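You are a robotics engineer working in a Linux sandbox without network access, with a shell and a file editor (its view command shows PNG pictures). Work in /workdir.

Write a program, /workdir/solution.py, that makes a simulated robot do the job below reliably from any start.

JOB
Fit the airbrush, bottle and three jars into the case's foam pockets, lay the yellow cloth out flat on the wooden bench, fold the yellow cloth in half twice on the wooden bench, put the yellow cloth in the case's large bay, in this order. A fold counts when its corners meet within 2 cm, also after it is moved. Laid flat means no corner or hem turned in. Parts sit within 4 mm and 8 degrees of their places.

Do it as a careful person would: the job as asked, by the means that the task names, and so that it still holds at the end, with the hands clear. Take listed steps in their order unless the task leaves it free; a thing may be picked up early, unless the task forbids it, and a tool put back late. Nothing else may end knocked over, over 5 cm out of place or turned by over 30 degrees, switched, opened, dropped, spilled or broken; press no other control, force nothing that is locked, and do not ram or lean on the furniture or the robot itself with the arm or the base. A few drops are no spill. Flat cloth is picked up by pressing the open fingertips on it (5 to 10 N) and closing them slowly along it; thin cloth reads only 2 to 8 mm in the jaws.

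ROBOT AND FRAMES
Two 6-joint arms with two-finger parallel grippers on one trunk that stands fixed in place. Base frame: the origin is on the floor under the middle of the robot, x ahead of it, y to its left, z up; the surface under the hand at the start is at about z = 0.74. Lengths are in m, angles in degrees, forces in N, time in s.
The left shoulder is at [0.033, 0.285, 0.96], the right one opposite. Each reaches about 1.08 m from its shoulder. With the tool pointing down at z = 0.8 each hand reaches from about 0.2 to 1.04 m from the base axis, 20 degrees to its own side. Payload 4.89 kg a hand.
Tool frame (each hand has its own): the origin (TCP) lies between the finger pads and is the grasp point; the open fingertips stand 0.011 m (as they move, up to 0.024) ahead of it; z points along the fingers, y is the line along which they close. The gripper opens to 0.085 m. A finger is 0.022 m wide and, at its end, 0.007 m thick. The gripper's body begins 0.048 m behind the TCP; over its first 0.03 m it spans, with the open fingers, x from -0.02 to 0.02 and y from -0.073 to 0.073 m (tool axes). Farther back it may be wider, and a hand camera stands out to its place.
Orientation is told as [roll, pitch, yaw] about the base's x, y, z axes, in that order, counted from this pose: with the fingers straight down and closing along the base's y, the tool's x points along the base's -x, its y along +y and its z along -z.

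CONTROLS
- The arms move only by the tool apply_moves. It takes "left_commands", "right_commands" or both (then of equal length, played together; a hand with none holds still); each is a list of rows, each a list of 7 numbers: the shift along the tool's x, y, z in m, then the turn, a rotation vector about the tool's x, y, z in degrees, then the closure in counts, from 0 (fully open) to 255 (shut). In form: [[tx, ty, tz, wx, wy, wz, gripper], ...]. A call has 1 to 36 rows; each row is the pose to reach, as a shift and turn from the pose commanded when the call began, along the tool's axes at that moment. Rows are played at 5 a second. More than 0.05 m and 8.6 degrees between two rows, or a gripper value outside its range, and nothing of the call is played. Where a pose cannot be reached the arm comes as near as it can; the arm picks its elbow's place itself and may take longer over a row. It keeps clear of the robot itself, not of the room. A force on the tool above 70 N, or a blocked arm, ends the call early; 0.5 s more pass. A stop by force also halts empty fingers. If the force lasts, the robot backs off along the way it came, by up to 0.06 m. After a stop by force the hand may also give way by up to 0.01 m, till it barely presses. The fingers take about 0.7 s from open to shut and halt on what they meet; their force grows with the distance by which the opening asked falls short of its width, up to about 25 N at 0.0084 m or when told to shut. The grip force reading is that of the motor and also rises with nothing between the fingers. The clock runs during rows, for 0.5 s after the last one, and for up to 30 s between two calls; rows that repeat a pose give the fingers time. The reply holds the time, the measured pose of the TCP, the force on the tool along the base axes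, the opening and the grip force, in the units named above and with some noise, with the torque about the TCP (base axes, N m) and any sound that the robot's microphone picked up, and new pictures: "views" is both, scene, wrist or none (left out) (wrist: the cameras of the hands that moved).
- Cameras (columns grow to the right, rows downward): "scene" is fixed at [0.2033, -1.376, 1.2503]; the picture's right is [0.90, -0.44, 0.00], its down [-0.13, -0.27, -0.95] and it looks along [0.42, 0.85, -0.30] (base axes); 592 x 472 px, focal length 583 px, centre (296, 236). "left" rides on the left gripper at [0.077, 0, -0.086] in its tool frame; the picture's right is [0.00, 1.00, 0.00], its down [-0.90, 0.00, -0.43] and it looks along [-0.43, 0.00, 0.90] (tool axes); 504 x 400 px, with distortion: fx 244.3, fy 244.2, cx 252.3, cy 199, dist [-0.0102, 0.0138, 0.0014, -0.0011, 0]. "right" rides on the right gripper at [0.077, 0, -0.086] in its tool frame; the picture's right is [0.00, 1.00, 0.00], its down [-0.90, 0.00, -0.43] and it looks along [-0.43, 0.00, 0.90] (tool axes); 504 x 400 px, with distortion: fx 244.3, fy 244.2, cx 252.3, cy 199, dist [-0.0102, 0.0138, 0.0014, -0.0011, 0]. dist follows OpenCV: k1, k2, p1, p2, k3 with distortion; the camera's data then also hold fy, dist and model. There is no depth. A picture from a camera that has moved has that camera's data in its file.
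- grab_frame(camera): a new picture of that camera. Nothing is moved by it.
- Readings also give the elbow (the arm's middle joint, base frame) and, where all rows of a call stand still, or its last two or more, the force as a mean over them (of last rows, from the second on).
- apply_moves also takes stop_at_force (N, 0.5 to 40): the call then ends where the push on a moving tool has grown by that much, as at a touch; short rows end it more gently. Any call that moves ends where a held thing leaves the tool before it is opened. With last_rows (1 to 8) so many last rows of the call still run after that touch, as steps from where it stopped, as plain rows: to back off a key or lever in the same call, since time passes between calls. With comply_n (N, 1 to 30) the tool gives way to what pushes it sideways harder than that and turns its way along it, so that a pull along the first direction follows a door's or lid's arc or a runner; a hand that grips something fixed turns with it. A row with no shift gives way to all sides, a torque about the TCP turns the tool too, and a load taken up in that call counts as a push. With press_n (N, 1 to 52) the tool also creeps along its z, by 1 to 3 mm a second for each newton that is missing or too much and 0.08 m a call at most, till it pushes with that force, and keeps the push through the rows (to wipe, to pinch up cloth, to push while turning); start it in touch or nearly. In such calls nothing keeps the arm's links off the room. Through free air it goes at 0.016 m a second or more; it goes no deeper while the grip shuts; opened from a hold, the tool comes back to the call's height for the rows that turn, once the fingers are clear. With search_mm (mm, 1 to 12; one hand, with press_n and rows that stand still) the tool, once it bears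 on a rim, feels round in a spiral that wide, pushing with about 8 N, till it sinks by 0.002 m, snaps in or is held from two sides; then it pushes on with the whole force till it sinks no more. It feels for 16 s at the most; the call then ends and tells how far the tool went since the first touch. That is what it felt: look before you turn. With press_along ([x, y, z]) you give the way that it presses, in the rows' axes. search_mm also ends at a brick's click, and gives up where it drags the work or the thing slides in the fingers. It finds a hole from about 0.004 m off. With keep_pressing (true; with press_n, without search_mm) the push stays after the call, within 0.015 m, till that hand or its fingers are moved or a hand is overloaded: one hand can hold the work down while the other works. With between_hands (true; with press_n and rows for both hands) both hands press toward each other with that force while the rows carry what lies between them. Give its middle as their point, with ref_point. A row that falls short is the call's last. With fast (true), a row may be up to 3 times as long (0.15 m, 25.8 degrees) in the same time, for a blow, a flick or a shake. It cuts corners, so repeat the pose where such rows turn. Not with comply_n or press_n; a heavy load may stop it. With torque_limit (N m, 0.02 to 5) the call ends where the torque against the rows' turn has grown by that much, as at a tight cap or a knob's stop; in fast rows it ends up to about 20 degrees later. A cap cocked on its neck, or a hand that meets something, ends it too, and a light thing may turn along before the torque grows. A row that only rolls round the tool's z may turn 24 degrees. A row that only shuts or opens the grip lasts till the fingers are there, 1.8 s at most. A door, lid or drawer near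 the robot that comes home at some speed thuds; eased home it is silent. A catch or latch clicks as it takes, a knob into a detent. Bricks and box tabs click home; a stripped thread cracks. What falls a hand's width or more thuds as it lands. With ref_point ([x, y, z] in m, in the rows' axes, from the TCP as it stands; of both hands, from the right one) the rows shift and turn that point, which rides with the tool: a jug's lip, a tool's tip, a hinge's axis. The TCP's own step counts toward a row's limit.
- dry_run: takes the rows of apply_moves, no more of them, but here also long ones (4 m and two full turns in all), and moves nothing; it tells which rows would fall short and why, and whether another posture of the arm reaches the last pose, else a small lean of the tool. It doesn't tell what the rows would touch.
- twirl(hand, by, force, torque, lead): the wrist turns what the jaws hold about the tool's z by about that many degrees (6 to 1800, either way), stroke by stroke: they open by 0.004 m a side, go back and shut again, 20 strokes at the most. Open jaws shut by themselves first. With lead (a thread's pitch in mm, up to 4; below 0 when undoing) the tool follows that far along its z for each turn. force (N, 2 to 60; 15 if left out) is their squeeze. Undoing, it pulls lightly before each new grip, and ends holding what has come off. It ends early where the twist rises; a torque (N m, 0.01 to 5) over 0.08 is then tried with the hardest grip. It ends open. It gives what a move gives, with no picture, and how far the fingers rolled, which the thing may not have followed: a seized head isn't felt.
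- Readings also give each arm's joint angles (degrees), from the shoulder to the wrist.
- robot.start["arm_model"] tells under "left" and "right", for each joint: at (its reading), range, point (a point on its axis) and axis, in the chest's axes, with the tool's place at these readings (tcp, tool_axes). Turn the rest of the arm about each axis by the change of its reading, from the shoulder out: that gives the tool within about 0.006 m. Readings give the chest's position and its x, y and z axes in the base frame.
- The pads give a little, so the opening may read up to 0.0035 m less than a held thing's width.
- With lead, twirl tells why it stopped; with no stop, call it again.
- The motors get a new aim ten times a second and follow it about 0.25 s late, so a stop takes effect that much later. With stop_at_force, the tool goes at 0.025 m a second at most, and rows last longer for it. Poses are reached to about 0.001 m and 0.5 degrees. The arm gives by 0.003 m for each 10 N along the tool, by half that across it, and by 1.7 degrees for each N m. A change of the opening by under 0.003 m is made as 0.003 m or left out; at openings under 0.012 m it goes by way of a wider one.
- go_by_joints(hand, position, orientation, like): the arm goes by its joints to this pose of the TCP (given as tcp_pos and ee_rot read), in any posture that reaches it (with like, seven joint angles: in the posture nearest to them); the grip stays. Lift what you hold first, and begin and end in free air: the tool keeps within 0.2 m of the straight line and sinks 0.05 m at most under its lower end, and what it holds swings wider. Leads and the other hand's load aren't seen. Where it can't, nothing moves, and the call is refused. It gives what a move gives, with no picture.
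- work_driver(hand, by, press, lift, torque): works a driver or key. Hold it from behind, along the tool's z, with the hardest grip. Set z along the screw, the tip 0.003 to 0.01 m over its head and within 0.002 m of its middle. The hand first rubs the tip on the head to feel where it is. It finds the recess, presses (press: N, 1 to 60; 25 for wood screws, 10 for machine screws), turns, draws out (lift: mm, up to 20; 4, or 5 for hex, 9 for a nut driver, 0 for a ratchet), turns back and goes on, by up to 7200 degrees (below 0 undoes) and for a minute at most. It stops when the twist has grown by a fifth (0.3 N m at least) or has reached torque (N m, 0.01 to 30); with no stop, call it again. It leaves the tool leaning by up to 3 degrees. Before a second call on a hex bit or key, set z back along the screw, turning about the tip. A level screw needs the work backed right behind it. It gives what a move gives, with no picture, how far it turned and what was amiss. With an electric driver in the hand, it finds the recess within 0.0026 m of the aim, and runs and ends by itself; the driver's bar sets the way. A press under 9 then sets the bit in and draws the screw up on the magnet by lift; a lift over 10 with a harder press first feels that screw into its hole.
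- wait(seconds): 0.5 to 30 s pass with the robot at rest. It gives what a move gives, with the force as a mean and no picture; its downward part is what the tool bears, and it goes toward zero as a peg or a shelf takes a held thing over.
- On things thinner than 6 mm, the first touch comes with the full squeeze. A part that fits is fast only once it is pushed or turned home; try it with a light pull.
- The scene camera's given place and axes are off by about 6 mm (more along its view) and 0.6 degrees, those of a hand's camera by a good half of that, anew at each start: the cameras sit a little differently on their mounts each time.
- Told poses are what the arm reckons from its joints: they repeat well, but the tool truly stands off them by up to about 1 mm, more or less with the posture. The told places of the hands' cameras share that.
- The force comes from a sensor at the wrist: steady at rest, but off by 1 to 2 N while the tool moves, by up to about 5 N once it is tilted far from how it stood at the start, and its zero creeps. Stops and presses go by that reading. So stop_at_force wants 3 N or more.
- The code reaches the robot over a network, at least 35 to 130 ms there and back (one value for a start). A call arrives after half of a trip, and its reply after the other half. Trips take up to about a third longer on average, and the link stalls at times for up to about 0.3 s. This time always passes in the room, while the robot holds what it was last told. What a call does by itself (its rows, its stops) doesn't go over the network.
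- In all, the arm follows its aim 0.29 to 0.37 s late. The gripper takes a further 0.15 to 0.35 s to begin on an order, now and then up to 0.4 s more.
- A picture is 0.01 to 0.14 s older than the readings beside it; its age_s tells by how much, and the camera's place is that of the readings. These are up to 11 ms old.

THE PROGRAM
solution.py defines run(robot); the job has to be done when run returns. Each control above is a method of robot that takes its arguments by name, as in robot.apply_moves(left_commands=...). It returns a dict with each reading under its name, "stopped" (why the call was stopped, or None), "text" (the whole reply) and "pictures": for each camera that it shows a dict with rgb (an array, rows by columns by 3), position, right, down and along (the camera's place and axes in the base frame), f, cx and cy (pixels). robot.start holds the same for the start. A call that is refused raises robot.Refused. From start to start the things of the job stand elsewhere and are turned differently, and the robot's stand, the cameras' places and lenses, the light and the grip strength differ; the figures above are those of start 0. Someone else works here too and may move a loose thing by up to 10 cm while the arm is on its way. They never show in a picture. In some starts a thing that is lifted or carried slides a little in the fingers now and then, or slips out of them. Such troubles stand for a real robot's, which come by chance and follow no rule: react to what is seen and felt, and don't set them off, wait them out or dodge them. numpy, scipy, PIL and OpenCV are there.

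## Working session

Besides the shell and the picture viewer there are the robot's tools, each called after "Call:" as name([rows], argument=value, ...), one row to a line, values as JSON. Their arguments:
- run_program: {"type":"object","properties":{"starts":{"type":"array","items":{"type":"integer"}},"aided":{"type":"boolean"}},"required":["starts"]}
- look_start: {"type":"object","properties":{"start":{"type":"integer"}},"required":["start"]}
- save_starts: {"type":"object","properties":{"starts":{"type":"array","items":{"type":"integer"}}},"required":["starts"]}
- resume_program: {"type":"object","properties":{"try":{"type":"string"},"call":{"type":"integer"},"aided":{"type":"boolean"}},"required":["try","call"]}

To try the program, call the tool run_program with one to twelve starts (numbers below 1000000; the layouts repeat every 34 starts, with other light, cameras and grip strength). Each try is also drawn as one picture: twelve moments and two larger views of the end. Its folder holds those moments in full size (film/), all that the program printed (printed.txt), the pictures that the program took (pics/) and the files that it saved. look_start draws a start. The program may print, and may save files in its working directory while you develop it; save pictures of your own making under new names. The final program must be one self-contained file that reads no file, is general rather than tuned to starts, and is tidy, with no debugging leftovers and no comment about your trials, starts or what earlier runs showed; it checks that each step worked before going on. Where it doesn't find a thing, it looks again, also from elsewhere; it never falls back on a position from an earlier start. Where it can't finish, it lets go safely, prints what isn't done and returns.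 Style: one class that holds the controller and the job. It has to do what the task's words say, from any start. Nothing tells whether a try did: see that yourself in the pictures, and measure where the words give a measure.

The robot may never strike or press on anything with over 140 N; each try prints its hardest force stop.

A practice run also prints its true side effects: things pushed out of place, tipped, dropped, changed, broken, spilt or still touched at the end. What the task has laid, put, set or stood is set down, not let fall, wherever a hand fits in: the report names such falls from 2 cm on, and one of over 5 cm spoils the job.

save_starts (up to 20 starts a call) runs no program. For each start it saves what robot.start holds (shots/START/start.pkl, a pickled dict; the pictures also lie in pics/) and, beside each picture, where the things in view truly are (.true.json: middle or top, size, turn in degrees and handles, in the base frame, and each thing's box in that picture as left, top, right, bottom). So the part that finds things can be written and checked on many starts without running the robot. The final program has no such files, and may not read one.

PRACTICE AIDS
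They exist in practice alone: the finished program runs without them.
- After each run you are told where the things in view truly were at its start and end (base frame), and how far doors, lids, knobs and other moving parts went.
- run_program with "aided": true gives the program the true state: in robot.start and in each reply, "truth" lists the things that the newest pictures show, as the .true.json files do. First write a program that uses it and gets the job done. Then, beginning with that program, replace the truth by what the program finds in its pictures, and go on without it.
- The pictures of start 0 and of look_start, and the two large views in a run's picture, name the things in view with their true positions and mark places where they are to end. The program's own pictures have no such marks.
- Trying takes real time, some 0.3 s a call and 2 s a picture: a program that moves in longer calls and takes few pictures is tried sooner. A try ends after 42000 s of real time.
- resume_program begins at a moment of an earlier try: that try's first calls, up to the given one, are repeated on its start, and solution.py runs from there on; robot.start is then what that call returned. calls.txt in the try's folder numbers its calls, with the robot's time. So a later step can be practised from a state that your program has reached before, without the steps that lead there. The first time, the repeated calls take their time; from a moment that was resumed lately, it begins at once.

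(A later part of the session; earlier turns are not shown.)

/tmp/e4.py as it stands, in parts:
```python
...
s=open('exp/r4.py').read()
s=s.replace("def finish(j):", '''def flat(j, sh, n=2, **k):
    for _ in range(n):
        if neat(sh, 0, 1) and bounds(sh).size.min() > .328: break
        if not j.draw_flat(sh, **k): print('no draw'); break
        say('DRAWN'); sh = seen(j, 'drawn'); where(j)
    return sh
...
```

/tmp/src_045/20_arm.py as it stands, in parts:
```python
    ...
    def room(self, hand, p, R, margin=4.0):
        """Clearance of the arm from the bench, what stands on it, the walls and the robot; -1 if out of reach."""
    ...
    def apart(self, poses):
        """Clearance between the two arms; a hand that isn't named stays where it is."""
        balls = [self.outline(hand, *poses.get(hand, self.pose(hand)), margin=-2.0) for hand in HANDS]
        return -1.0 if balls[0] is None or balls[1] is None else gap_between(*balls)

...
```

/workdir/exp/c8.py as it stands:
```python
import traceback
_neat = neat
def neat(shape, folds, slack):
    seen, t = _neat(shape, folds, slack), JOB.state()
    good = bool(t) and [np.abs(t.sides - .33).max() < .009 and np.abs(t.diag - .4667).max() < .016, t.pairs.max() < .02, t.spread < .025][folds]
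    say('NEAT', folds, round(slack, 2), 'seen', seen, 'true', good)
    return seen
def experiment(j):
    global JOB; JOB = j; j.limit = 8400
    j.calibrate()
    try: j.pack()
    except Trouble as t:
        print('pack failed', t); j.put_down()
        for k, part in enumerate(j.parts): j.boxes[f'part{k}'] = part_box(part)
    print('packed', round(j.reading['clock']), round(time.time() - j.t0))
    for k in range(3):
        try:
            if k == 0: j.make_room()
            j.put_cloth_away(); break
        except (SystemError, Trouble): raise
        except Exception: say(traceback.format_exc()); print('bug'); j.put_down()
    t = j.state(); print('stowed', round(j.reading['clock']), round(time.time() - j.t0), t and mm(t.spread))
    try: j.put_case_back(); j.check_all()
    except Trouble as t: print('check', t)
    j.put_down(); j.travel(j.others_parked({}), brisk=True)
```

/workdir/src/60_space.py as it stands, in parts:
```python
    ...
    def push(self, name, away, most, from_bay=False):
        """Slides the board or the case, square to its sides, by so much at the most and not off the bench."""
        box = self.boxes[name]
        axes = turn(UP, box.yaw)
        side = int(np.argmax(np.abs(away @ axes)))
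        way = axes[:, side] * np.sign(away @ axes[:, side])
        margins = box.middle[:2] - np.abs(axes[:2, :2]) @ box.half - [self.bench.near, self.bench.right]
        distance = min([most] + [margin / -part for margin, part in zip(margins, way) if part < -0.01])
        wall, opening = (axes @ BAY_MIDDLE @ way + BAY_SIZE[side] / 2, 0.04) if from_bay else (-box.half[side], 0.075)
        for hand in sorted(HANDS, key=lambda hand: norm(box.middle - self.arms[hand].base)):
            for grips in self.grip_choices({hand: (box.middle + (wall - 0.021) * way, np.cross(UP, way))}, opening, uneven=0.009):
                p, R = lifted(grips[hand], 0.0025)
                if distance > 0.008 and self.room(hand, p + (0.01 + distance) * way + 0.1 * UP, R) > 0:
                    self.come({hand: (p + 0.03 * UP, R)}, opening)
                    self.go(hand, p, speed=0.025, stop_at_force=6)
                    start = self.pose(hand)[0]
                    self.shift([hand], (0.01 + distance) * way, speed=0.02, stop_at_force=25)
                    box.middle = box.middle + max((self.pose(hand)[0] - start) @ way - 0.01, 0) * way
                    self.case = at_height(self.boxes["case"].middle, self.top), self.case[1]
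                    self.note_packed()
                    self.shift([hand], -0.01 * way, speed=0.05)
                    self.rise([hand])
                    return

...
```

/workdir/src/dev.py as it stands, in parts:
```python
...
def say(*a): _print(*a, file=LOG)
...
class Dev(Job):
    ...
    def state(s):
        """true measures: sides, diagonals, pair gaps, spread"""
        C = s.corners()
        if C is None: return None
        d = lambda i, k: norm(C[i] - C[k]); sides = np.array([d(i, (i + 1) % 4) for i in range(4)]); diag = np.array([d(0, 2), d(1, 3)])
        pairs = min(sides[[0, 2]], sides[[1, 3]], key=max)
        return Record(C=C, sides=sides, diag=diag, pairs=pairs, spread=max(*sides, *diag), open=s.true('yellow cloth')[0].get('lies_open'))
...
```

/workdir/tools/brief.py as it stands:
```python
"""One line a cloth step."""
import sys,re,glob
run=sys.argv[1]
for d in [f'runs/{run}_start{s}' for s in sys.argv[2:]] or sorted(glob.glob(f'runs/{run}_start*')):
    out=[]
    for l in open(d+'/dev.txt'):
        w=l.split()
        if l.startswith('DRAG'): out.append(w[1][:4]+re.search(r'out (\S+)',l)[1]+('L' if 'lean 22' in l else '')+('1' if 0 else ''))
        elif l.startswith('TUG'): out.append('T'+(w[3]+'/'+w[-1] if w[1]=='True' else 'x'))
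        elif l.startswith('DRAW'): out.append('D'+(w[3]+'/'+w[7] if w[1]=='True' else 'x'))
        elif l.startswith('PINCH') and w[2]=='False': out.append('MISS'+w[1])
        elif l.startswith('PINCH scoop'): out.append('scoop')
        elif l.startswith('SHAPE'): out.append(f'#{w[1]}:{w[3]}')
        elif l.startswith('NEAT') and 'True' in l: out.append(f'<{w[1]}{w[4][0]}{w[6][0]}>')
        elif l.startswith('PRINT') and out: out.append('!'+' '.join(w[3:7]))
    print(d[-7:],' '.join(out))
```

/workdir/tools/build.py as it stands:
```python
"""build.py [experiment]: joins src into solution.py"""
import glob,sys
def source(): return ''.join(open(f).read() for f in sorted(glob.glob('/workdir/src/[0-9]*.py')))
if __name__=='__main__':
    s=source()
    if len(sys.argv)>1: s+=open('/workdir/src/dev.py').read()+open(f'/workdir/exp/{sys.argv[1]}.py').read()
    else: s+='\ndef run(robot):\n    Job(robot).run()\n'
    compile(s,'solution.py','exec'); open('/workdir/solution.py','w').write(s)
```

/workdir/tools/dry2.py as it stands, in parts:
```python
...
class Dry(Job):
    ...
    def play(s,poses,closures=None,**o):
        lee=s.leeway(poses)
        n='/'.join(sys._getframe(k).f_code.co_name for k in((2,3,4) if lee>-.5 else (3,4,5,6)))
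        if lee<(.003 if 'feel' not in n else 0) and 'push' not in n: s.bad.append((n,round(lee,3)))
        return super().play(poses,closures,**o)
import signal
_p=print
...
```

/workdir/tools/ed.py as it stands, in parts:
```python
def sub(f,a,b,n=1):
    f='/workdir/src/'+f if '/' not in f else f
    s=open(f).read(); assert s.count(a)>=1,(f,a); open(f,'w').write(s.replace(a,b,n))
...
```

```bash
cd /workdir; cat src/70_air.py
```

```text
    # ------------------------------------------------------------------ the cloth in the air

    def side_poses(self, hand, point, pitches):
        """Headings and axes in which a hand may come at a hanging point, the easiest first."""
        ahead = heading(point - self.arms[hand].base)
        for swing, pitch in itertools.product((0, 15, -15, 30, -30, 45, 60), pitches):
            course = ahead - self.side(hand) * swing
            yield toward(course), tool(0, pitch, course)

    def side_room(self, hand, p, R, margin=4.0):
        """The same as room, for a hand that points sideways, whose wrist also has to keep off the robot's body."""
        arm = self.arms[hand]
        return min(self.room(hand, p, R, margin), norm((p - arm.hand * R[:, 2] - arm.base)[:2]) - 0.255)

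    def station(self, holder):
        """A place high over free bench to hang the cloth, and a pose from which the other hand sees it there."""
        hand = OTHER[holder]
        grid = self.bench_grid(0.02)
        grid = grid[self.within_reach(holder, grid, 0.36, 0.69) & self.within_reach(hand, grid, 0.55, 0.9)]
        merit = (np.minimum(self.free(grid, 0.02), 0.14) + np.minimum(self.free(grid, 0.05, edge=False), 0.17)
                 - 0.15 * np.abs(grid[:, 1] + 0.1 * self.side(hand)) - 0.05 * self.within_reach(hand, grid, 0.0, 0.64))
        for spot in grid[np.argsort(-merit)]:
            place = spot + HANG_HEIGHT * UP
            if self.room(holder, place, tool(yaw=-90 * self.side(holder)), margin=3.0) < 0:
                continue
            for course, R in self.side_poses(hand, place, (-62, -52)):
                p = spot + 0.22 * UP - 0.29 * course - R @ CAMERA_PLACE
                if self.room(hand, p, R) > 0.02:
                    return place, (p, R)
        raise Trouble("there is no room to hang the cloth up")

    def keep_hold(self, hands):
        if not all(self.opening(hand) > HOLDS_CLOTH for hand in hands):
            raise Trouble("the cloth has slipped out of the jaws")

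    def find_tip(self, holder):
        """Hangs the cloth up and spins it before the other hand's camera; gives its lowest corner in the holder's axes."""
        hand = OTHER[holder]
        place, viewpoint = self.station(holder)
        spins = [tool(yaw=heading(place - self.arms[holder].base) - self.side(holder) * spin) for spin in (145, 100, 55, 10)]
        p, R = self.pose(hand)
        self.closure[hand] = 0
        ways = [{holder: [self.pose(holder), (place, spins[0])], hand: [(p + [0, 0.05 * self.side(hand), 0], R), *via, viewpoint]}
                for via in ([], [(viewpoint[0], upright(viewpoint[1]))])]
        self.move(max(ways, key=lambda way: self.leeway(self.plan(way, 0.22)) > 0), turn_speed=42)
        self.cloth_at = at_height(place, self.top)
        for drop in (0.0, 0.11, 0.2):
            self.go(holder, place - drop * UP, spins[0])
            self.rest(1.0)
            self.keep_hold([holder])
            views = [in_tool_axes(self.look(hand), self.pose(holder))]
            if (yellow(views[0]) & views[0].seen).sum() > 4500:
                break
        for R in spins[1:]:
            self.go(holder, place - drop * UP, R, turn_speed=42)
            self.keep_hold([holder])
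            views.append(in_tool_axes(self.look(hand), self.pose(holder)))
        tip = hanging_tip(views, 0.022)
        if tip is None or not 0.12 < tip.length < 0.5:
            raise Trouble("the hanging cloth isn't to be seen")
        return tip

    def take_tip(self, holder, tip):
        """The free hand comes at the hanging corner edge-on and takes it by its faces; False where it misses."""
        hand, p = OTHER[holder], self.pose(holder)[0]
        best = None
        for order, (course, axes) in enumerate(self.side_poses(hand, p, (-70, -60))):
            for way, height, away in itertools.product((tip.along, -tip.along), (0.14, 0.11, 0.17, 0.22), (0.0, 0.06, 0.12)):
                yaw = heading(course) - heading(TOOL_DOWN @ way)
                place, spun = at_height(p + away * unit(p - self.arms[hand].base), self.top + height + tip.grip[2]), tool(yaw=yaw)
                target = place + spun @ tip.grip
                before = target - 0.095 * course
                gap = min(self.room(holder, place, spun, margin=2.0), self.room(hand, target, axes), self.side_room(hand, before, axes, margin=6.0))
                merit = (min(gap, 0.02) - 2e-4 * order - 5e-5 * abs(wrap(yaw + 90 * self.side(holder))) - 0.1 * max(way @ tip.grip, 0)
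                         - 0.03 * away)
                if best is None or merit > best[0]:
                    best = (merit, place, spun, target, before, axes)
        _, place, spun, target, before, axes = best
        self.move({holder: [(place, spun)], hand: [(before, axes)]}, turn_speed=40)
        self.rest(1.0)
        self.go(hand, target, axes, speed=0.12)
        self.jaws([hand], 0.0, rows=2)
        if self.opening(hand) > HOLDS_CLOTH:
            return True
        self.jaws([hand], FULL_OPENING)
        self.go(hand, before)
        return False

    def level_hands(self, low, goals):
        """Swings the hand that holds the lower end up round the other one, till both are at their goals."""
        high = OTHER[low]
        start = {hand: self.pose(hand) for hand in HANDS}
        first, last = start[low][0] - start[high][0], goals[low][0] - goals[high][0]
        ways = {hand: self.between(hand, start[hand], goals[hand])[0] for hand in HANDS}
        targets = {hand: [] for hand in HANDS}
        for t in (0.25, 0.5, 0.75, 1.0):
            p, R = ways[high](t)
            line = unit(unit(first) * np.cos(t * np.pi / 2) + unit(last) * np.sin(t * np.pi / 2))
            targets[high].append((p, R))
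            targets[low].append((p + line * (norm(first) + t * (norm(last) - norm(first)) - 0.02 * np.sin(t * np.pi)),
                                 ways[low](t)[1]))
        return self.move(targets, speed=0.2, turn_speed=42)

    def abreast(self, middle, span):
        """Both hands side by side and pointing down, their cameras outward."""
        return {hand: (middle + [0, self.side(hand) * span / 2, 0], tool(yaw=-90 * self.side(hand))) for hand in HANDS}

    def span(self):
        return norm(self.pose("left")[0] - self.pose("right")[0])

    def stretch(self):
        """Draws the cloth taut between the hands, gently."""
        for rows in (9, 8, 8, 8):
            self.keep_hold(HANDS)
            (p, R), span = self.pose("left"), self.span()
            self.play({"left": [(p, R)] * rows}, press_n=3, press_along=[float(v) for v in R.T @ unit(p - self.pose("right")[0])])
            if self.span() < span + 0.012:
                break
        self.keep_hold(HANDS)

    def find_diagonal(self, holder):
        """Passes the hanging cloth from hand to hand, by its lowest corner, till the hands hold two opposite corners."""
        by_corner = False
        for _ in range(7):
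            tip = self.find_tip(holder)
            if self.take_tip(holder, tip):
                self.level_hands(OTHER[holder], self.abreast(self.cloth_at + 0.38 * UP, max(self.span() - 0.025, 0.17)))
                if by_corner and tip.length > 0.38 and min(map(self.opening, HANDS)) > HOLDS_CLOTH:
                    return self.stretch()
                if self.opening(OTHER[holder]) > HOLDS_CLOTH:
                    self.jaws([holder], FULL_OPENING, rows=2)
                    holder, by_corner = OTHER[holder], True
        raise Trouble("the cloth's corners weren't found")
```

View /workdir/start0/pics/000_scene.png

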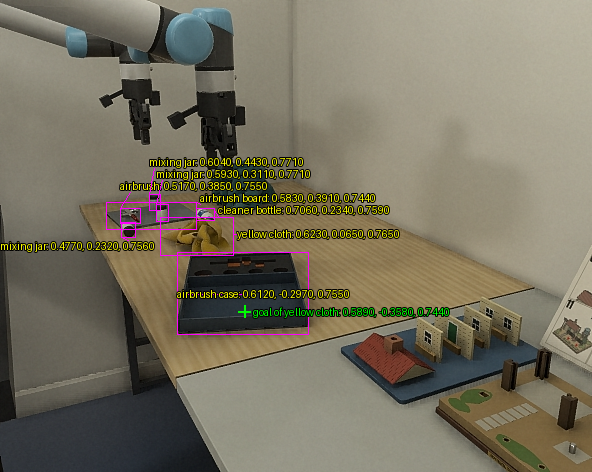

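```bash
cd /workdir; python3 - <<'EOF'
exec(open('/workdir/tools/ed.py').read())
sub('60_space.py','[self.bench.near, self.bench.right]','[self.bench.near, self.bench.right + 0.03]')
sub('/workdir/tools/dry2.py',"        return super().play(poses,closures,**o)","""        if lee<0 and os.environ.get('WHY'):
            for k in range(0,len(next(iter(poses.values()))),2):
                P={h:poses[h][k] for h in poses}; B=s.boxes; r=[round(s.room(h,*P[h],margin=2.),3) for h in P]; s.boxes={}; r0=[round(s.room(h,*P[h],margin=2.),3) for h in P]; s.boxes=B
                if min(*r,s.apart(P))<.003: _p(n,k,list(P),'room',r,'bare',r0,'apart %.3f'%s.apart(P),[p[0].round(2) for p in P.values()])
        return super().play(poses,closures,**o)""")
EOF
python3 tools/build.py; WHY=1 timeout 100 python3 tools/dry2.py 8 21 | cut -c1-250
```

```text
move/shift/push 6 ['right'] room [-0.0] bare [0.061] apart 0.419 [array([ 0.47, -0.2 ,  0.77])]
move/shift/push 8 ['right'] room [-0.004] bare [0.061] apart 0.421 [array([ 0.47, -0.21,  0.77])]
move/shift/push 10 ['right'] room [-0.007] bare [0.061] apart 0.424 [array([ 0.48, -0.22,  0.77])]
move/shift/push 12 ['right'] room [-0.009] bare [0.061] apart 0.426 [array([ 0.48, -0.22,  0.77])]
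move/shift/push 14 ['right'] room [-0.009] bare [0.061] apart 0.428 [array([ 0.48, -0.23,  0.77])]
move/shift/push 16 ['right'] room [-0.007] bare [0.061] apart 0.430 [array([ 0.48, -0.24,  0.77])]
move/shift/push 18 ['right'] room [-0.004] bare [0.061] apart 0.433 [array([ 0.48, -0.25,  0.77])]
move/shift/push 20 ['right'] room [-0.0] bare [0.061] apart 0.435 [array([ 0.48, -0.26,  0.77])]
move/take_tip/find_diagonal 2 ['left', 'right'] room [0.235, -0.017] bare [0.235, -0.017] apart 0.250 [array([0.42, 0.11, 1.26]), array([ 0.38, -0.03,  0.92])]
move/shift/push 24 ['right'] room [-0.003] bare [0.049] apart 0.459 [array([ 0.51, -0.37,  0.76])]
move/shift/push 26 ['right'] room [-0.007] bare [0.049] apart 0.458 [array([ 0.5 , -0.36,  0.76])]
move/shift/push 28 ['right'] room [-0.01] bare [0.049] apart 0.457 [array([ 0.5 , -0.35,  0.76])]
move/shift/push 30 ['right'] room [-0.01] bare [0.049] apart 0.455 [array([ 0.5 , -0.35,  0.76])]
move/shift/push 32 ['right'] room [-0.01] bare [0.049] apart 0.455 [array([ 0.5 , -0.34,  0.76])]
8 446 cpu 13 Pb38|Pc115|open2:0/0 62|spre2:-180/-52 32|draw1|free 30|fold2:-90/0 10|pat|turn 0|stow('l',-79,0)|apex r-45/-4|Pc115 [('move/take_tip/find_diagonal', -0.017)]
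move/shift/push 6 ['right'] room [0.0] bare [0.061] apart 0.392 [array([ 0.49, -0.1 ,  0.77])]
move/shift/push 8 ['right'] room [-0.004] bare [0.061] apart 0.395 [array([ 0.49, -0.11,  0.77])]
move/shift/push 10 ['right'] room [-0.007] bare [0.061] apart 0.398 [array([ 0.49, -0.12,  0.77])]
move/shift/push 12 ['right'] room [-0.008] bare [0.061] apart 0.400 [array([ 0.49, -0.12,  0.77])]
move/shift/push 14 ['right'] room [-0.009] bare [0.061] apart 0.403 [array([ 0.49, -0.13,  0.77])]
move/shift/push 16 ['right'] room [-0.007] bare [0.061] apart 0.405 [array([ 0.49, -0.14,  0.77])]
move/shift/push 18 ['right'] room [-0.004] bare [0.061] apart 0.407 [array([ 0.5 , -0.15,  0.77])]
move/shift/push 20 ['right'] room [-0.0] bare [0.061] apart 0.409 [array([ 0.5 , -0.15,  0.77])]
move/take_tip/find_diagonal 2 ['left', 'right'] room [0.31, -0.017] bare [0.31, -0.017] apart 0.250 [array([0.42, 0.11, 1.26]), array([ 0.38, -0.03,  0.92])]
move/shift/push 24 ['right'] room [-0.003] bare [0.049] apart 0.445 [array([ 0.52, -0.29,  0.76])]
move/shift/push 26 ['right'] room [-0.007] bare [0.049] apart 0.443 [array([ 0.52, -0.28,  0.76])]
move/shift/push 28 ['right'] room [-0.01] bare [0.049] apart 0.441 [array([ 0.52, -0.27,  0.76])]
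move/shift/push 30 ['right'] room [-0.01] bare [0.049] apart 0.439 [array([ 0.52, -0.26,  0.76])]
move/shift/push 32 ['right'] room [-0.01] bare [0.049] apart 0.438 [array([ 0.51, -0.26,  0.76])]
move/shift/push 34 ['right'] room [-0.01] bare [0.049] apart 0.436 [array([ 0.51, -0.25,  0.76])]
move/shift/push 36 ['right'] room [-0.01] bare [0.049] apart 0.435 [array([ 0.51, -0.24,  0.76])]
21 456 cpu 13 Pb38|Pc130|open2:-10/-10 78|spre2:-180/-42L 39|draw1|free 34|fold2:-90/0 13|pat|turn 0|stow('l',-80,0)|apex r-45/-4|Pc130 [('move/take_tip/find_diagonal', -0.017)]
```

```bash
cd /workdir; python3 - <<'EOF'
exec(open('/workdir/tools/ed.py').read())
sub('/workdir/exp/c8.py','def experiment(j):','''_cat = Dev.corners_are_true
def corners_are_true(s, shape, spines):
    ok = _cat(s, shape, spines); second = getattr(s, 'failed', False); s.failed = not ok and not second; t = s.state()
    good = bool(t) and [np.abs(t.sides - .33).max() < .009, t.pairs.max() < .013, t.spread < .017][len(spines)]
    say('FELT', len(spines), 'second' if second else 'first', ok, 'good', good)
    return ok or (second and good)
Dev.corners_are_true = corners_are_true
def experiment(j):''')
sub('/workdir/exp/c8.py','j.limit = 8400','j.limit = 7800')
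sub('/workdir/tools/brief.py',"        elif l.startswith('SHAPE')","        elif l.startswith('FELT'): out.append('F'+w[1]+w[3][0]+w[5][0])\n        elif l.startswith('PUSH'): out.append('P'+w[1][0])\n        elif l.startswith('SHAPE')")
sub('/workdir/tools/folds.py','XXXX','XXXX') if 0 else 0
EOF
python3 tools/build.py c8; echo "j.R('045_start86',91); sh=j.see_cloth(.3,1); b=bounds(sh); sp=[-b.axes[:,0],-b.axes[:,1]]; print(j.corners_are_true(sh,sp), j.corners_are_true(sh,[])); j.plan_draw(j.case[0]+j.case[1]@(BAY_MIDDLE+[.06,.07,0]),-j.case[1][:,0],-j.case[1][:,1],(.04,.03)); j.plan_stow(b,sp,True); j.homes={k:x.middle for k,x in j.boxes.items()}; j.case_from=j.homes['case']; j.push('case',toward(-90),.05,from_bay=True)" > exp/queue.txt; cat exp/r6.py | sed -n '/^def restore/,/^def show/p' | head -n -1 >> solution.py; timeout 200 python3 tools/dry6.py 045_start86 91 | cut -c1-200 | head; grep -E "^(FEEL|FELT|APEX|PUSH)" /tmp/dry6/dev.txt; python3 tools/build.py c8; cat tools/folds.py | head -30; df -h /workdir | tail -1
```

```text
False True
ok
FEEL 4 False [7.3, 4.0, 7.3, 7.3, 7.3] [[-3,-3,8],[-4,-2,2],[-6,-4,4],[-8,-8,1]]
FELT 2 first False good True
FEEL 1 True [4.1, 4.0] [[-3,-3,8]]
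FEEL 1 True [4.1, 4.0] [[-13,-160,1]]
FEEL 1 True [4.1, 4.0] [[-158,-163,1]]
FEEL 1 True [4.1, 4.0] [[-157,-12,1]]
FELT 0 second True good False
APEX (['right'], array([-40., -12.]))
PUSH case [  3.3 -26.5   0. ]
"""folds.py RUN: true errors along the folding steps"""
import sys,re,glob
run=sys.argv[1]
nums=lambda s:[round(float(x)) for x in re.findall(r'-?\d+\.?\d*',s)]
for d in [f'runs/{run}_start{s}' for s in sys.argv[2:]] or sorted(glob.glob(f'runs/{run}_start*')):
    L=open(d+'/dev.txt').read().split('\n'); print('==',d[-7:]); on=False; k=0
    for i,l in enumerate(L):
        w=l.split()
        if l.startswith('SHAPE'): k=w[1]; sh=l
        if l.startswith('TRUE'): t=l
        if l.startswith('NEAT') and (w[1]!='0' or w[4]=='True'):
            s=nums(re.search(r'sides \[(.*?)\]',t)[1])
            print(f' #{k} N{w[1]}{w[4][0]}',nums(re.search(r'size \[(.*?)\]',sh)[1]),'ex',nums(re.search(r'ex (.*?) blunt',sh)[1]),'sides',s,'z',nums(re.search(r' z \[(.*?)\]',t)[1]),t.split('spread')[1] if w[1]=='2' else '')
        if l.startswith('PINCH scoop'): print('   scoop',w[2],w[-1])
        if l.startswith('TRUE released'): print('   released',l.split('spread')[1])
/dev/vda        252G  3.1G   79G   4% /
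```

Call:
run_program(starts=[123,110,102,104,106,107,109,113,115,117,119,122], aided=true)

```text
start 123: the program ran to its end; ended at 1615 s after 910 calls; force stops 0; side effects: polish cloth is still touched; picture: runs/056_start123/film.png
truly, at the start (base frame, m): airbrush case middle [0.48, -0.062, 0.755], turned 10.0 degrees; airbrush middle [0.379, 0.511, 0.755], turned -95.0 degrees; mixing jar middle [0.442, 0.447, 0.771], turned 93.0 degrees; mixing jar middle [0.473, 0.576, 0.771], turned -50.0 degrees; mixing jar middle [0.278, 0.552, 0.756], turned -94.0 degrees; cleaner bottle middle [0.539, 0.484, 0.79], turned -85.0 degrees; yellow cloth middle [0.479, 0.236, 0.766], its own corners [[0.47, 0.229, 0.741], [0.544, 0.125, 0.749], [0.548, 0.322, 0.745], [0.457, 0.362, 0.741]], 23% lying open; wooden bench top [0.645, 0.145, 0.74], turned -90.0 degrees; case's large bay top [0.468, 0.002, 0.744], turned 10.0 degrees; airbrush board middle [0.444, 0.505, 0.744], turned -95.0 degrees; teal club t-shirt middle [0.747, 0.532, 0.784], its own corners (two of the hem, then the upper outer ends) [[0.653, 0.524, 0.743], [0.758, 0.552, 0.742], [0.666, 0.404, 0.752], [0.678, 0.592, 0.741]], the middle of its top edge [0.857, 0.501, 0.744], 12% lying open
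truly, at the end (base frame, m): airbrush case middle [0.506, -0.191, 0.755], turned 11.0 degrees; airbrush middle [0.526, -0.318, 0.759], turned 11.0 degrees; mixing jar middle [0.542, -0.251, 0.775], turned 74.0 degrees; mixing jar middle [0.487, -0.261, 0.775], turned -85.0 degrees; mixing jar middle [0.431, -0.272, 0.775], turned -121.0 degrees; cleaner bottle middle [0.62, -0.257, 0.784], turned -111.0 degrees; yellow cloth middle [0.47, 0.08, 1.146], its own corners [[0.526, 0.092, 1.226], [0.515, 0.095, 1.27], [0.495, 0.137, 1.002], [0.521, 0.137, 0.999]], 11% lying open; wooden bench top [0.645, 0.145, 0.74], turned -90.0 degrees; case's large bay top [0.494, -0.127, 0.744], turned 11.0 degrees; airbrush board middle [0.449, 0.542, 0.744], turned -96.0 degrees
packed 409 657
trying again: the cloth's corners weren't found
ERR SystemError('real time is up')

start 110: the program ran to its end; ended at 1978 s after 1046 calls; force stops 2, the hardest at 95 N; side effects: air case is still touched; picture: runs/056_start110/film.png
truly, at the start (base frame, m): airbrush case middle [0.465, -0.162, 0.755], turned 11.0 degrees; airbrush middle [0.329, 0.317, 0.753], turned -41.0 degrees; mixing jar middle [0.533, 0.529, 0.756], turned 179.0 degrees; mixing jar middle [0.442, 0.455, 0.771], turned -5.0 degrees; mixing jar middle [0.541, 0.237, 0.756], turned -176.0 degrees; cleaner bottle middle [0.56, 0.375, 0.79], turned 152.0 degrees; yellow cloth middle [0.478, 0.113, 0.765], its own corners [[0.434, 0.112, 0.741], [0.518, 0.043, 0.753], [0.49, 0.21, 0.772], [0.464, 0.224, 0.741]], 17% lying open; wooden bench top [0.645, 0.045, 0.74], turned -90.0 degrees; case's large bay top [0.453, -0.097, 0.744], turned 11.0 degrees; airbrush board middle [0.452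, 0.379, 0.744], turned -87.0 degrees; teal club t-shirt middle [0.747, 0.432, 0.784], its own corners (two of the hem, then the upper outer ends) [[0.653, 0.424, 0.743], [0.758, 0.452, 0.742], [0.666, 0.304, 0.752], [0.678, 0.492, 0.741]], the middle of its top edge [0.857, 0.401, 0.744], 12% lying open
truly, at the end (base frame, m): airbrush case middle [0.466, -0.164, 0.755], turned 10.0 degrees; airbrush middle [0.486, -0.291, 0.759], turned 11.0 degrees; mixing jar middle [0.447, -0.236, 0.775], turned 103.0 degrees; mixing jar middle [0.502, -0.226, 0.775], turned -24.0 degrees; mixing jar middle [0.392, -0.245, 0.775], turned -31.0 degrees; yellow cloth middle [0.471, -0.116, 0.749], its own corners [[0.573, -0.163, 0.745], [0.568, -0.173, 0.745], [0.565, -0.172, 0.745], [0.555, -0.176, 0.745]], 26% lying open; wooden bench top [0.645, 0.045, 0.74], turned -90.0 degrees; case's large bay top [0.454, -0.099, 0.744], turned 10.0 degrees; airbrush board middle [0.45, 0.415, 0.744], turned -87.0 degrees; hut roof middle [0.568, -0.695, 0.772], turned -90.0 degrees; end wall middle [0.64, -0.695, 0.776], turned -90.0 degrees; hut parts board middle [0.67, -0.695, 0.75], turned -90.0 degrees; door wall middle [0.692, -0.695, 0.776], turned -90.0 degrees; teal club t-shirt middle [0.747, 0.432, 0.784], its own corners (two of the hem, then the upper outer ends) [[0.653, 0.424, 0.743], [0.758, 0.452, 0.742], [0.666, 0.304, 0.752], [0.678, 0.492, 0.741]], the middle of its top edge [0.857, 0.401, 0.744], 12% lying open; end wall middle [0.744, -0.695, 0.776], turned -90.0 degrees
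packed 478 712
stowed 1964 7752 23.0
ERR SystemError('real time is up')

start 102: the program ran to its end; ended at 1632 s after 827 calls; force stops 0; side effects: polish cloth is still touched; picture: runs/056_start102/film.png
truly, at the start (base frame, m): airbrush case middle [0.612, -0.297, 0.755], turned 159.0 degrees; airbrush middle [0.517, 0.385, 0.755], turned -85.0 degrees; mixing jar middle [0.477, 0.232, 0.756], turned -1.0 degrees; mixing jar middle [0.593, 0.311, 0.771], turned -160.0 degrees; mixing jar middle [0.604, 0.443, 0.771], turned -65.0 degrees; cleaner bottle middle [0.706, 0.234, 0.759], turned -180.0 degrees; yellow cloth middle [0.623, 0.065, 0.765], its own corners [[0.606, 0.04, 0.741], [0.685, -0.051, 0.745], [0.603, 0.175, 0.757], [0.582, 0.178, 0.741]], 20% lying open; wooden bench top [0.795, 0.045, 0.74], turned -90.0 degrees; case's large bay top [0.589, -0.358, 0.744], turned 159.0 degrees; airbrush board middle [0.583, 0.391, 0.744], turned -85.0 degrees; teal club t-shirt middle [0.897, 0.432, 0.784], its own corners (two of the hem, then the upper outer ends) [[0.803, 0.424, 0.743], [0.908, 0.451, 0.742], [0.816, 0.304, 0.752], [0.828, 0.492, 0.741]], the middle of its top edge [1.007, 0.401, 0.744], 12% lying open
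truly, at the end (base frame, m): airbrush case middle [0.612, -0.295, 0.755], turned 158.0 degrees; airbrush middle [0.662, -0.176, 0.759], turned 158.0 degrees; mixing jar middle [0.718, -0.265, 0.775], turned -152.0 degrees; mixing jar middle [0.665, -0.244, 0.775], turned -47.0 degrees; mixing jar middle [0.613, -0.225, 0.775], turned 79.0 degrees; cleaner bottle middle [0.557, -0.201, 0.794], turned 6.0 degrees; yellow cloth middle [0.57, -0.01, 1.08], its own corners [[0.583, 0.07, 0.983], [0.527, 0.008, 0.952], [0.613, 0.038, 1.097], [0.618, 0.026, 1.091]], 11% lying open; wooden bench top [0.795, 0.045, 0.74], turned -90.0 degrees; case's large bay top [0.587, -0.356, 0.744], turned 158.0 degrees; airbrush board middle [0.578, 0.427, 0.744], turned -84.0 degrees
packed 424 626
trying again: the cloth's corners weren't found
trying again: the cloth has slipped out of the jaws
trying again: the cloth's corners weren't found
ERR SystemError('real time is up')

start 104: the program ran to its end; ended at 1961 s after 1002 calls; force stops 1, the hardest at 85 N; side effects: polish cloth is still touched; picture: runs/056_start104/film.png
truly, at the start (base frame, m): airbrush case middle [0.455, -0.26, 0.755], turned -176.0 degrees; airbrush middle [0.329, 0.294, 0.755], turned 11.0 degrees; mixing jar middle [0.481, 0.526, 0.756], turned -178.0 degrees; mixing jar middle [0.561, 0.483, 0.771], turned -72.0 degrees; mixing jar middle [0.614, 0.397, 0.756], turned -93.0 degrees; cleaner bottle middle [0.544, 0.228, 0.759], turned 1.0 degrees; yellow cloth middle [0.531, 0.077, 0.765], its own corners [[0.521, 0.06, 0.745], [0.605, -0.02, 0.743], [0.513, 0.168, 0.761], [0.513, 0.194, 0.741]], 20% lying open; wooden bench top [0.645, 0.045, 0.74], turned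 -90.0 degrees; case's large bay top [0.46, -0.325, 0.744], turned -176.0 degrees; teal club t-shirt middle [0.747, 0.432, 0.784], its own corners (two of the hem, then the upper outer ends) [[0.653, 0.424, 0.743], [0.758, 0.452, 0.742], [0.666, 0.304, 0.752], [0.678, 0.492, 0.741]], the middle of its top edge [0.857, 0.401, 0.744], 12% lying open; airbrush board middle [0.445, 0.385, 0.744], turned -90.0 degrees
truly, at the end (base frame, m): airbrush case middle [0.454, -0.26, 0.755], turned -176.0 degrees; airbrush middle [0.449, -0.131, 0.759], turned -176.0 degrees; mixing jar middle [0.48, -0.191, 0.775], turned 40.0 degrees; mixing jar middle [0.424, -0.196, 0.775], turned 113.0 degrees; mixing jar middle [0.536, -0.187, 0.775], turned -134.0 degrees; cleaner bottle middle [0.364, -0.199, 0.794], turned -172.0 degrees; yellow cloth middle [0.445, 0.091, 0.744], its own corners [[0.548, -0.067, 0.741], [0.335, -0.062, 0.741], [0.292, 0.22, 0.741], [0.616, 0.21, 0.751]], 78% lying open; wooden bench top [0.645, 0.045, 0.74], turned -90.0 degrees; case's large bay top [0.459, -0.326, 0.744], turned -176.0 degrees; airbrush board middle [0.445, 0.385, 0.744], turned -90.0 degrees; teal club t-shirt middle [0.747, 0.432, 0.783], its own corners (two of the hem, then the upper outer ends) [[0.653, 0.424, 0.743], [0.758, 0.452, 0.742], [0.673, 0.296, 0.748], [0.678, 0.492, 0.741]], the middle of its top edge [0.857, 0.401, 0.744], 12% lying open
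trying again: the fingers met something on the way to the airbrush
packed 678 956
trying again: the cloth's corners weren't found
ERR SystemError('real time is up')

start 106: the program ran to its end; ended at 1968 s after 1164 calls; force stops 0; side effects: none; picture: runs/056_start106/film.png
truly, at the start (base frame, m): airbrush case middle [0.549, -0.249, 0.755], turned -4.0 degrees; airbrush middle [0.479, 0.435, 0.755], turned -90.0 degrees; mixing jar middle [0.59, 0.586, 0.756], turned 174.0 degrees; mixing jar middle [0.523, 0.291, 0.756], turned 178.0 degrees; mixing jar middle [0.554, 0.493, 0.771], turned 97.0 degrees; cleaner bottle middle [0.717, 0.281, 0.759], turned -136.0 degrees; yellow cloth middle [0.605, 0.13, 0.768], its own corners [[0.584, 0.122, 0.745], [0.64, 0.034, 0.741], [0.594, 0.212, 0.773], [0.559, 0.239, 0.741]], 19% lying open; wooden bench top [0.745, 0.095, 0.74], turned -90.0 degrees; case's large bay top [0.554, -0.183, 0.744], turned -4.0 degrees; airbrush board middle [0.545, 0.435, 0.744], turned -90.0 degrees; teal club t-shirt middle [0.847, 0.482, 0.784], its own corners (two of the hem, then the upper outer ends) [[0.753, 0.474, 0.743], [0.858, 0.502, 0.742], [0.766, 0.354, 0.752], [0.778, 0.542, 0.741]], the middle of its top edge [0.957, 0.451, 0.744], 12% lying open
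truly, at the end (base frame, m): airbrush case middle [0.549, -0.249, 0.755], turned -4.0 degrees; airbrush middle [0.536, -0.378, 0.759], turned -4.0 degrees; mixing jar middle [0.551, -0.269, 0.767], turned -95.0 degrees; mixing jar middle [0.456, -0.308, 0.775], turned -18.0 degrees; mixing jar middle [0.512, -0.313, 0.775], turned 64.0 degrees; cleaner bottle middle [0.628, -0.322, 0.794], turned -60.0 degrees; yellow cloth middle [0.566, -0.188, 0.752], its own corners [[0.632, -0.264, 0.752], [0.617, -0.269, 0.746], [0.62, -0.275, 0.745], [0.63, -0.267, 0.745]], 24% lying open; wooden bench top [0.745, 0.095, 0.74], turned -90.0 degrees; case's large bay top [0.554, -0.183, 0.744], turned -4.0 degrees; airbrush board middle [0.545, 0.435, 0.744], turned -90.0 degrees; hut roof middle [0.668, -0.645, 0.772], turned -90.0 degrees; end wall middle [0.74, -0.645, 0.776], turned -90.0 degrees
trying again: the jar was lost on the way
trying again: the jar was lost on the way
trying again: the jar was lost on the way
pack failed not every part is in its pocket
packed 993 1572
stowed 1605 3636 17.7
check not every part is in its pocket

start 107: the program ran to its end; ended at 1215 s after 632 calls; force stops 0; side effects: none; picture: runs/056_start107/film.png
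truly, at the start (base frame, m): airbrush case middle [0.651, -0.158, 0.755], turned -155.0 degrees; airbrush middle [0.623, 0.487, 0.755], turned -106.0 degrees; mixing jar middle [0.73, 0.52, 0.771], turned -71.0 degrees; mixing jar middle [0.778, 0.377, 0.771], turned -39.0 degrees; mixing jar middle [0.779, 0.495, 0.771], turned -106.0 degrees; cleaner bottle middle [0.681, 0.399, 0.79], turned 8.0 degrees; yellow cloth middle [0.69, 0.136, 0.768], its own corners [[0.652, 0.119, 0.744], [0.746, 0.044, 0.741], [0.685, 0.218, 0.761], [0.664, 0.264, 0.741]], 20% lying open; wooden bench top [0.845, 0.145, 0.74], turned -90.0 degrees; case's large bay top [0.679, -0.218, 0.744], turned -155.0 degrees; airbrush board middle [0.686, 0.469, 0.744], turned -106.0 degrees; teal club t-shirt middle [0.947, 0.532, 0.784], its own corners (two of the hem, then the upper outer ends) [[0.853, 0.524, 0.743], [0.958, 0.551, 0.742], [0.866, 0.404, 0.752], [0.878, 0.592, 0.741]], the middle of its top edge [1.057, 0.501, 0.744], 12% lying open
truly, at the end (base frame, m): airbrush case middle [0.649, -0.156, 0.755], turned -155.0 degrees; airbrush middle [0.597, -0.039, 0.759], turned -155.0 degrees; mixing jar middle [0.649, -0.083, 0.775], turned 120.0 degrees; mixing jar middle [0.599, -0.107, 0.775], turned 166.0 degrees; mixing jar middle [0.699, -0.059, 0.775], turned 83.0 degrees; cleaner bottle middle [0.544, -0.131, 0.794], turned -164.0 degrees; yellow cloth middle [0.679, -0.197, 0.749], its own corners [[0.728, -0.095, 0.745], [0.715, -0.096, 0.745], [0.727, -0.098, 0.749], [0.727, -0.097, 0.747]], 26% lying open; wooden bench top [0.845, 0.145, 0.74], turned -90.0 degrees; case's large bay top [0.677, -0.215, 0.744], turned -155.0 degrees; airbrush board middle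 [0.694, 0.504, 0.744], turned -105.0 degrees
trying again: the jar couldn't be put where it was to go
packed 434 674
stowed 1176 3853 13.9

start 109: the program ran to its end; ended at 1999 s after 1038 calls; force stops 0; side effects: polish cloth is still touched; picture: runs/056_start109/film.png
truly, at the start (base frame, m): airbrush case middle [0.685, -0.194, 0.755], turned 175.0 degrees; airbrush middle [0.579, 0.435, 0.755], turned -90.0 degrees; mixing jar middle [0.686, 0.524, 0.771], turned -161.0 degrees; mixing jar middle [0.524, 0.287, 0.756], turned 0.0 degrees; mixing jar middle [0.659, 0.375, 0.771], turned -23.0 degrees; cleaner bottle middle [0.834, 0.342, 0.76], turned 84.0 degrees; yellow cloth middle [0.641, 0.171, 0.768], its own corners [[0.631, 0.152, 0.741], [0.712, 0.068, 0.746], [0.605, 0.219, 0.756], [0.607, 0.294, 0.741]], 19% lying open; wooden bench top [0.845, 0.095, 0.74], turned -90.0 degrees; case's large bay top [0.679, -0.26, 0.744], turned 175.0 degrees; airbrush board middle [0.645, 0.435, 0.744], turned -90.0 degrees
truly, at the end (base frame, m): airbrush case middle [0.694, -0.248, 0.755], turned 171.0 degrees; airbrush middle [0.717, -0.121, 0.759], turned 171.0 degrees; mixing jar middle [0.68, -0.18, 0.775], turned -1.0 degrees; mixing jar middle [0.79, -0.197, 0.775], turned 70.0 degrees; mixing jar middle [0.735, -0.188, 0.775], turned 144.0 degrees; cleaner bottle middle [0.621, -0.167, 0.794], turned -35.0 degrees; yellow cloth middle [0.559, 0.15, 0.75], its own corners [[0.67, 0.078, 0.75], [0.525, -0.035, 0.755], [0.675, 0.228, 0.752], [0.504, 0.342, 0.753]], 45% lying open; wooden bench top [0.845, 0.095, 0.74], turned -90.0 degrees; case's large bay top [0.684, -0.313, 0.744], turned 171.0 degrees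; airbrush board middle [0.645, 0.471, 0.744], turned -90.0 degrees; teal club t-shirt middle [0.947, 0.482, 0.784], its own corners (two of the hem, then the upper outer ends) [[0.853, 0.474, 0.743], [0.958, 0.501, 0.742], [0.866, 0.352, 0.749], [0.878, 0.542, 0.741]], the middle of its top edge [1.057, 0.451, 0.744], 12% lying open
trying again: the jaws missed the jar
trying again: the jar was lost on the way
packed 574 871
trying again: the case isn't where it was
trying again: the cloth has slipped out of the jaws
ERR SystemError('real time is up')

start 113: the program ran to its end; ended at 1757 s after 918 calls; force stops 0; side effects: polish cloth is still touched; picture: runs/056_start113/film.png
truly, at the start (base frame, m): airbrush case middle [0.512, -0.269, 0.755], turned -165.0 degrees; airbrush middle [0.39, 0.326, 0.755], turned -82.0 degrees; mixing jar middle [0.624, 0.419, 0.763], turned 165.0 degrees; mixing jar middle [0.629, 0.246, 0.763], turned -12.0 degrees; mixing jar middle [0.511, 0.201, 0.756], turned -174.0 degrees; cleaner bottle middle [0.468, 0.376, 0.79], turned 56.0 degrees; yellow cloth middle [0.594, 0.015, 0.772], its own corners [[0.567, 0.0, 0.741], [0.622, -0.09, 0.743], [0.603, 0.087, 0.777], [0.585, 0.135, 0.741]], 20% lying open; wooden bench top [0.695, -0.005, 0.74], turned -90.0 degrees; case's large bay top [0.529, -0.333, 0.744], turned -165.0 degrees; airbrush board middle [0.455, 0.336, 0.744], turned -82.0 degrees; teal club t-shirt middle [0.797, 0.382, 0.784], its own corners (two of the hem, then the upper outer ends) [[0.703, 0.374, 0.743], [0.808, 0.402, 0.742], [0.716, 0.254, 0.752], [0.728, 0.442, 0.741]], the middle of its top edge [0.907, 0.351, 0.744], 12% lying open
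truly, at the end (base frame, m): airbrush case middle [0.524, -0.322, 0.755], turned -165.0 degrees; airbrush middle [0.495, -0.196, 0.759], turned -165.0 degrees; mixing jar middle [0.591, -0.235, 0.775], turned -15.0 degrees; mixing jar middle [0.485, -0.264, 0.775], turned -177.0 degrees; mixing jar middle [0.537, -0.25, 0.775], turned -24.0 degrees; cleaner bottle middle [0.426, -0.277, 0.794], turned -125.0 degrees; yellow cloth middle [0.536, 0.016, 1.054], its own corners [[0.512, -0.035, 0.841], [0.565, 0.039, 0.968], [0.581, 0.013, 1.247], [0.606, 0.028, 1.004]], 9% lying open; wooden bench top [0.695, -0.005, 0.74], turned -90.0 degrees; case's large bay top [0.541, -0.385, 0.744], turned -165.0 degrees; airbrush board middle [0.449, 0.369, 0.744], turned -81.0 degrees
packed 347 527
trying again: the cloth's corners weren't found
trying again: no free corner of the cloth was to be had
ERR SystemError('real time is up')

start 115: the program ran to its end; ended at 1177 s after 622 calls; force stops 0; side effects: none; picture: runs/056_start115/film.png
truly, at the start (base frame, m): airbrush case middle [0.608, -0.224, 0.755], turned -106.0 degrees; airbrush middle [0.529, 0.485, 0.755], turned -90.0 degrees; mixing jar middle [0.519, 0.635, 0.756], turned -6.0 degrees; mixing jar middle [0.649, 0.344, 0.756], turned -179.0 degrees; mixing jar middle [0.711, 0.535, 0.771], turned -114.0 degrees; cleaner bottle middle [0.783, 0.435, 0.759], turned 92.0 degrees; yellow cloth middle [0.619, 0.151, 0.768], its own corners [[0.603, 0.141, 0.741], [0.655, 0.038, 0.754], [0.646, 0.214, 0.775], [0.6, 0.267, 0.741]], 21% lying open; wooden bench top [0.795, 0.145, 0.74], turned -90.0 degrees; case's large bay top [0.672, -0.243, 0.744], turned -106.0 degrees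; airbrush board middle [0.595, 0.485, 0.744], turned -90.0 degrees
truly, at the end (base frame, m): airbrush case middle [0.613, -0.22, 0.755], turned -105.0 degrees; airbrush middle [0.489, -0.182, 0.759], turned -106.0 degrees; mixing jar middle [0.573, -0.119, 0.775], turned 146.0 degrees; mixing jar middle [0.559, -0.172, 0.775], turned 123.0 degrees; mixing jar middle [0.544, -0.225, 0.775], turned 96.0 degrees; cleaner bottle middle [0.525, -0.283, 0.794], turned -102.0 degrees; yellow cloth middle [0.693, -0.223, 0.749], its own corners [[0.599, -0.281, 0.745], [0.598, -0.272, 0.745], [0.606, -0.285, 0.749], [0.599, -0.284, 0.749]], 25% lying open; wooden bench top [0.795, 0.145, 0.74], turned -90.0 degrees; case's large bay top [0.677, -0.238, 0.744], turned -105.0 degrees; airbrush board middle [0.595, 0.485, 0.744], turned -90.0 degrees; hut roof middle [0.718, -0.595, 0.772], turned -90.0 degrees
packed 584 819
stowed 1159 2950 15.8

start 117: the program ran to its end; ended at 2173 s after 1110 calls; force stops 0; side effects: polish cloth is still touched; picture: runs/056_start117/film.png
truly, at the start (base frame, m): airbrush case middle [0.509, -0.21, 0.755], turned -87.0 degrees; airbrush middle [0.376, 0.407, 0.754], turned -33.0 degrees; mixing jar middle [0.659, 0.483, 0.756], turned 92.0 degrees; mixing jar middle [0.5, 0.583, 0.756], turned 2.0 degrees; mixing jar middle [0.449, 0.517, 0.771], turned -25.0 degrees; cleaner bottle middle [0.596, 0.287, 0.759], turned -180.0 degrees; yellow cloth middle [0.486, 0.148, 0.77], its own corners [[0.464, 0.147, 0.741], [0.546, 0.064, 0.75], [0.505, 0.217, 0.792], [0.466, 0.274, 0.741]], 19% lying open; wooden bench top [0.695, 0.095, 0.74], turned -90.0 degrees; case's large bay top [0.575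, -0.207, 0.744], turned -87.0 degrees; airbrush board middle [0.498, 0.445, 0.744], turned -89.0 degrees; teal club t-shirt middle [0.797, 0.482, 0.784], its own corners (two of the hem, then the upper outer ends) [[0.703, 0.474, 0.743], [0.808, 0.502, 0.742], [0.716, 0.354, 0.752], [0.728, 0.542, 0.741]], the middle of its top edge [0.907, 0.451, 0.744], 12% lying open
truly, at the end (base frame, m): airbrush case middle [0.508, -0.21, 0.755], turned -87.0 degrees; airbrush middle [0.378, -0.212, 0.759], turned -88.0 degrees; mixing jar middle [0.438, -0.126, 0.775], turned 127.0 degrees; mixing jar middle [0.44, -0.182, 0.775], turned 14.0 degrees; mixing jar middle [0.443, -0.238, 0.775], turned -142.0 degrees; cleaner bottle middle [0.444, -0.298, 0.794], turned -121.0 degrees; yellow cloth middle [0.632, 0.137, 0.742], its own corners [[0.434, 0.26, 0.743], [0.756, 0.335, 0.75], [0.827, 0.015, 0.746], [0.517, -0.06, 0.745]], 98% lying open; wooden bench top [0.695, 0.095, 0.74], turned -90.0 degrees; case's large bay top [0.574, -0.207, 0.744], turned -87.0 degrees; teal club t-shirt middle [0.797, 0.482, 0.784], its own corners (two of the hem, then the upper outer ends) [[0.703, 0.474, 0.743], [0.808, 0.502, 0.742], [0.717, 0.353, 0.751], [0.728, 0.542, 0.741]], the middle of its top edge [0.907, 0.451, 0.744], 12% lying open; airbrush board middle [0.498, 0.445, 0.744], turned -89.0 degrees; hut roof middle [0.618, -0.645, 0.772], turned -90.0 degrees; end wall middle [0.69, -0.645, 0.776], turned -90.0 degrees; door wall middle [0.742, -0.645, 0.776], turned -90.0 degrees; hut parts board middle [0.72, -0.645, 0.75], turned -90.0 degrees
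packed 562 786
ERR SystemError('real time is up')

start 119: the program ran to its end; ended at 2096 s after 1071 calls; force stops 1, the hardest at 82 N; side effects: polish cloth is still touched; picture: runs/056_start119/film.png
truly, at the start (base frame, m): airbrush case middle [0.581, -0.252, 0.755], turned -165.0 degrees; airbrush middle [0.428, 0.506, 0.756], turned -48.0 degrees; mixing jar middle [0.711, 0.419, 0.756], turned -81.0 degrees; mixing jar middle [0.467, 0.288, 0.756], turned 5.0 degrees; mixing jar middle [0.614, 0.507, 0.771], turned 23.0 degrees; cleaner bottle middle [0.589, 0.357, 0.79], turned 179.0 degrees; yellow cloth middle [0.633, 0.134, 0.765], its own corners [[0.607, 0.151, 0.742], [0.653, 0.045, 0.744], [0.642, 0.211, 0.77], [0.608, 0.241, 0.741]], 18% lying open; wooden bench top [0.745, 0.095, 0.74], turned -90.0 degrees; case's large bay top [0.597, -0.315, 0.744], turned -165.0 degrees; teal club t-shirt middle [0.847, 0.482, 0.784], its own corners (two of the hem, then the upper outer ends) [[0.753, 0.474, 0.743], [0.858, 0.502, 0.742], [0.766, 0.354, 0.752], [0.778, 0.542, 0.741]], the middle of its top edge [0.957, 0.451, 0.744], 12% lying open; airbrush board middle [0.541, 0.434, 0.744], turned -92.0 degrees
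truly, at the end (base frame, m): airbrush case middle [0.58, -0.253, 0.755], turned -165.0 degrees; airbrush middle [0.55, -0.127, 0.759], turned -165.0 degrees; mixing jar middle [0.594, -0.182, 0.775], turned -160.0 degrees; mixing jar middle [0.649, -0.167, 0.775], turned 16.0 degrees; mixing jar middle [0.539, -0.196, 0.775], turned -174.0 degrees; cleaner bottle middle [0.481, -0.209, 0.794], turned -1.0 degrees; yellow cloth middle [0.611, 0.148, 0.742], its own corners [[0.782, 0.309, 0.741], [0.721, 0.023, 0.741], [0.453, -0.014, 0.741], [0.453, 0.318, 0.745]], 95% lying open; wooden bench top [0.745, 0.095, 0.74], turned -90.0 degrees; case's large bay top [0.597, -0.317, 0.744], turned -165.0 degrees; airbrush board middle [0.544, 0.467, 0.744], turned -93.0 degrees; teal club t-shirt middle [0.847, 0.482, 0.784], its own corners (two of the hem, then the upper outer ends) [[0.753, 0.474, 0.743], [0.858, 0.502, 0.742], [0.766, 0.354, 0.752], [0.778, 0.542, 0.741]], the middle of its top edge [0.957, 0.451, 0.744], 12% lying open
trying again: the airbrush was lost on the way
trying again: the airbrush was lost on the way
packed 574 825
ERR SystemError('real time is up')

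start 122: the program ran to its end; ended at 1787 s after 953 calls; force stops 0; side effects: polish cloth is still touched; picture: runs/056_start122/film.png
truly, at the start (base frame, m): airbrush case middle [0.621, -0.295, 0.755], turned -167.0 degrees; airbrush middle [0.544, 0.386, 0.754], turned -10.0 degrees; mixing jar middle [0.66, 0.261, 0.771], turned -173.0 degrees; mixing jar middle [0.752, 0.314, 0.771], turned -132.0 degrees; mixing jar middle [0.809, 0.468, 0.756], turned 172.0 degrees; cleaner bottle middle [0.729, 0.237, 0.79], turned 142.0 degrees; yellow cloth middle [0.716, 0.014, 0.767], its own corners [[0.708, 0.014, 0.741], [0.773, -0.093, 0.746], [0.705, 0.083, 0.794], [0.685, 0.145, 0.741]], 20% lying open; wooden bench top [0.845, -0.005, 0.74], turned -90.0 degrees; case's large bay top [0.636, -0.359, 0.744], turned -167.0 degrees; airbrush board middle [0.666, 0.339, 0.744], turned -94.0 degrees; teal club t-shirt middle [0.947, 0.382, 0.784], its own corners (two of the hem, then the upper outer ends) [[0.853, 0.374, 0.743], [0.958, 0.401, 0.742], [0.866, 0.254, 0.752], [0.878, 0.442, 0.741]], the middle of its top edge [1.057, 0.351, 0.744], 12% lying open
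truly, at the end (base frame, m): airbrush case middle [0.636, -0.359, 0.755], turned -167.0 degrees; airbrush middle [0.613, -0.233, 0.759], turned -167.0 degrees; mixing jar middle [0.706, -0.275, 0.775], turned 159.0 degrees; mixing jar middle [0.598, -0.3, 0.775], turned 61.0 degrees; mixing jar middle [0.652, -0.288, 0.775], turned 47.0 degrees; cleaner bottle middle [0.54, -0.311, 0.794], turned 4.0 degrees; yellow cloth middle [0.667, 0.088, 1.049], its own corners [[0.66, 0.091, 1.05], [0.666, 0.061, 0.881], [0.696, 0.083, 0.884], [0.64, 0.105, 1.062]], 8% lying open; wooden bench top [0.845, -0.005, 0.74], turned -90.0 degrees; case's large bay top [0.65, -0.424, 0.744], turned -167.0 degrees; airbrush board middle [0.667, 0.374, 0.744], turned -93.0 degrees; teal club t-shirt middle [0.947, 0.383, 0.783], its own corners (two of the hem, then the upper outer ends) [[0.853, 0.374, 0.743], [0.958, 0.401, 0.742], [0.866, 0.254, 0.752], [0.878, 0.442, 0.741]], the middle of its top edge [1.057, 0.351, 0.744], 12% lying open
packed 487 883
trying again: no free corner of the cloth was to be had
trying again: no free corner of the cloth was to be had
ERR SystemError('real time is up')
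```

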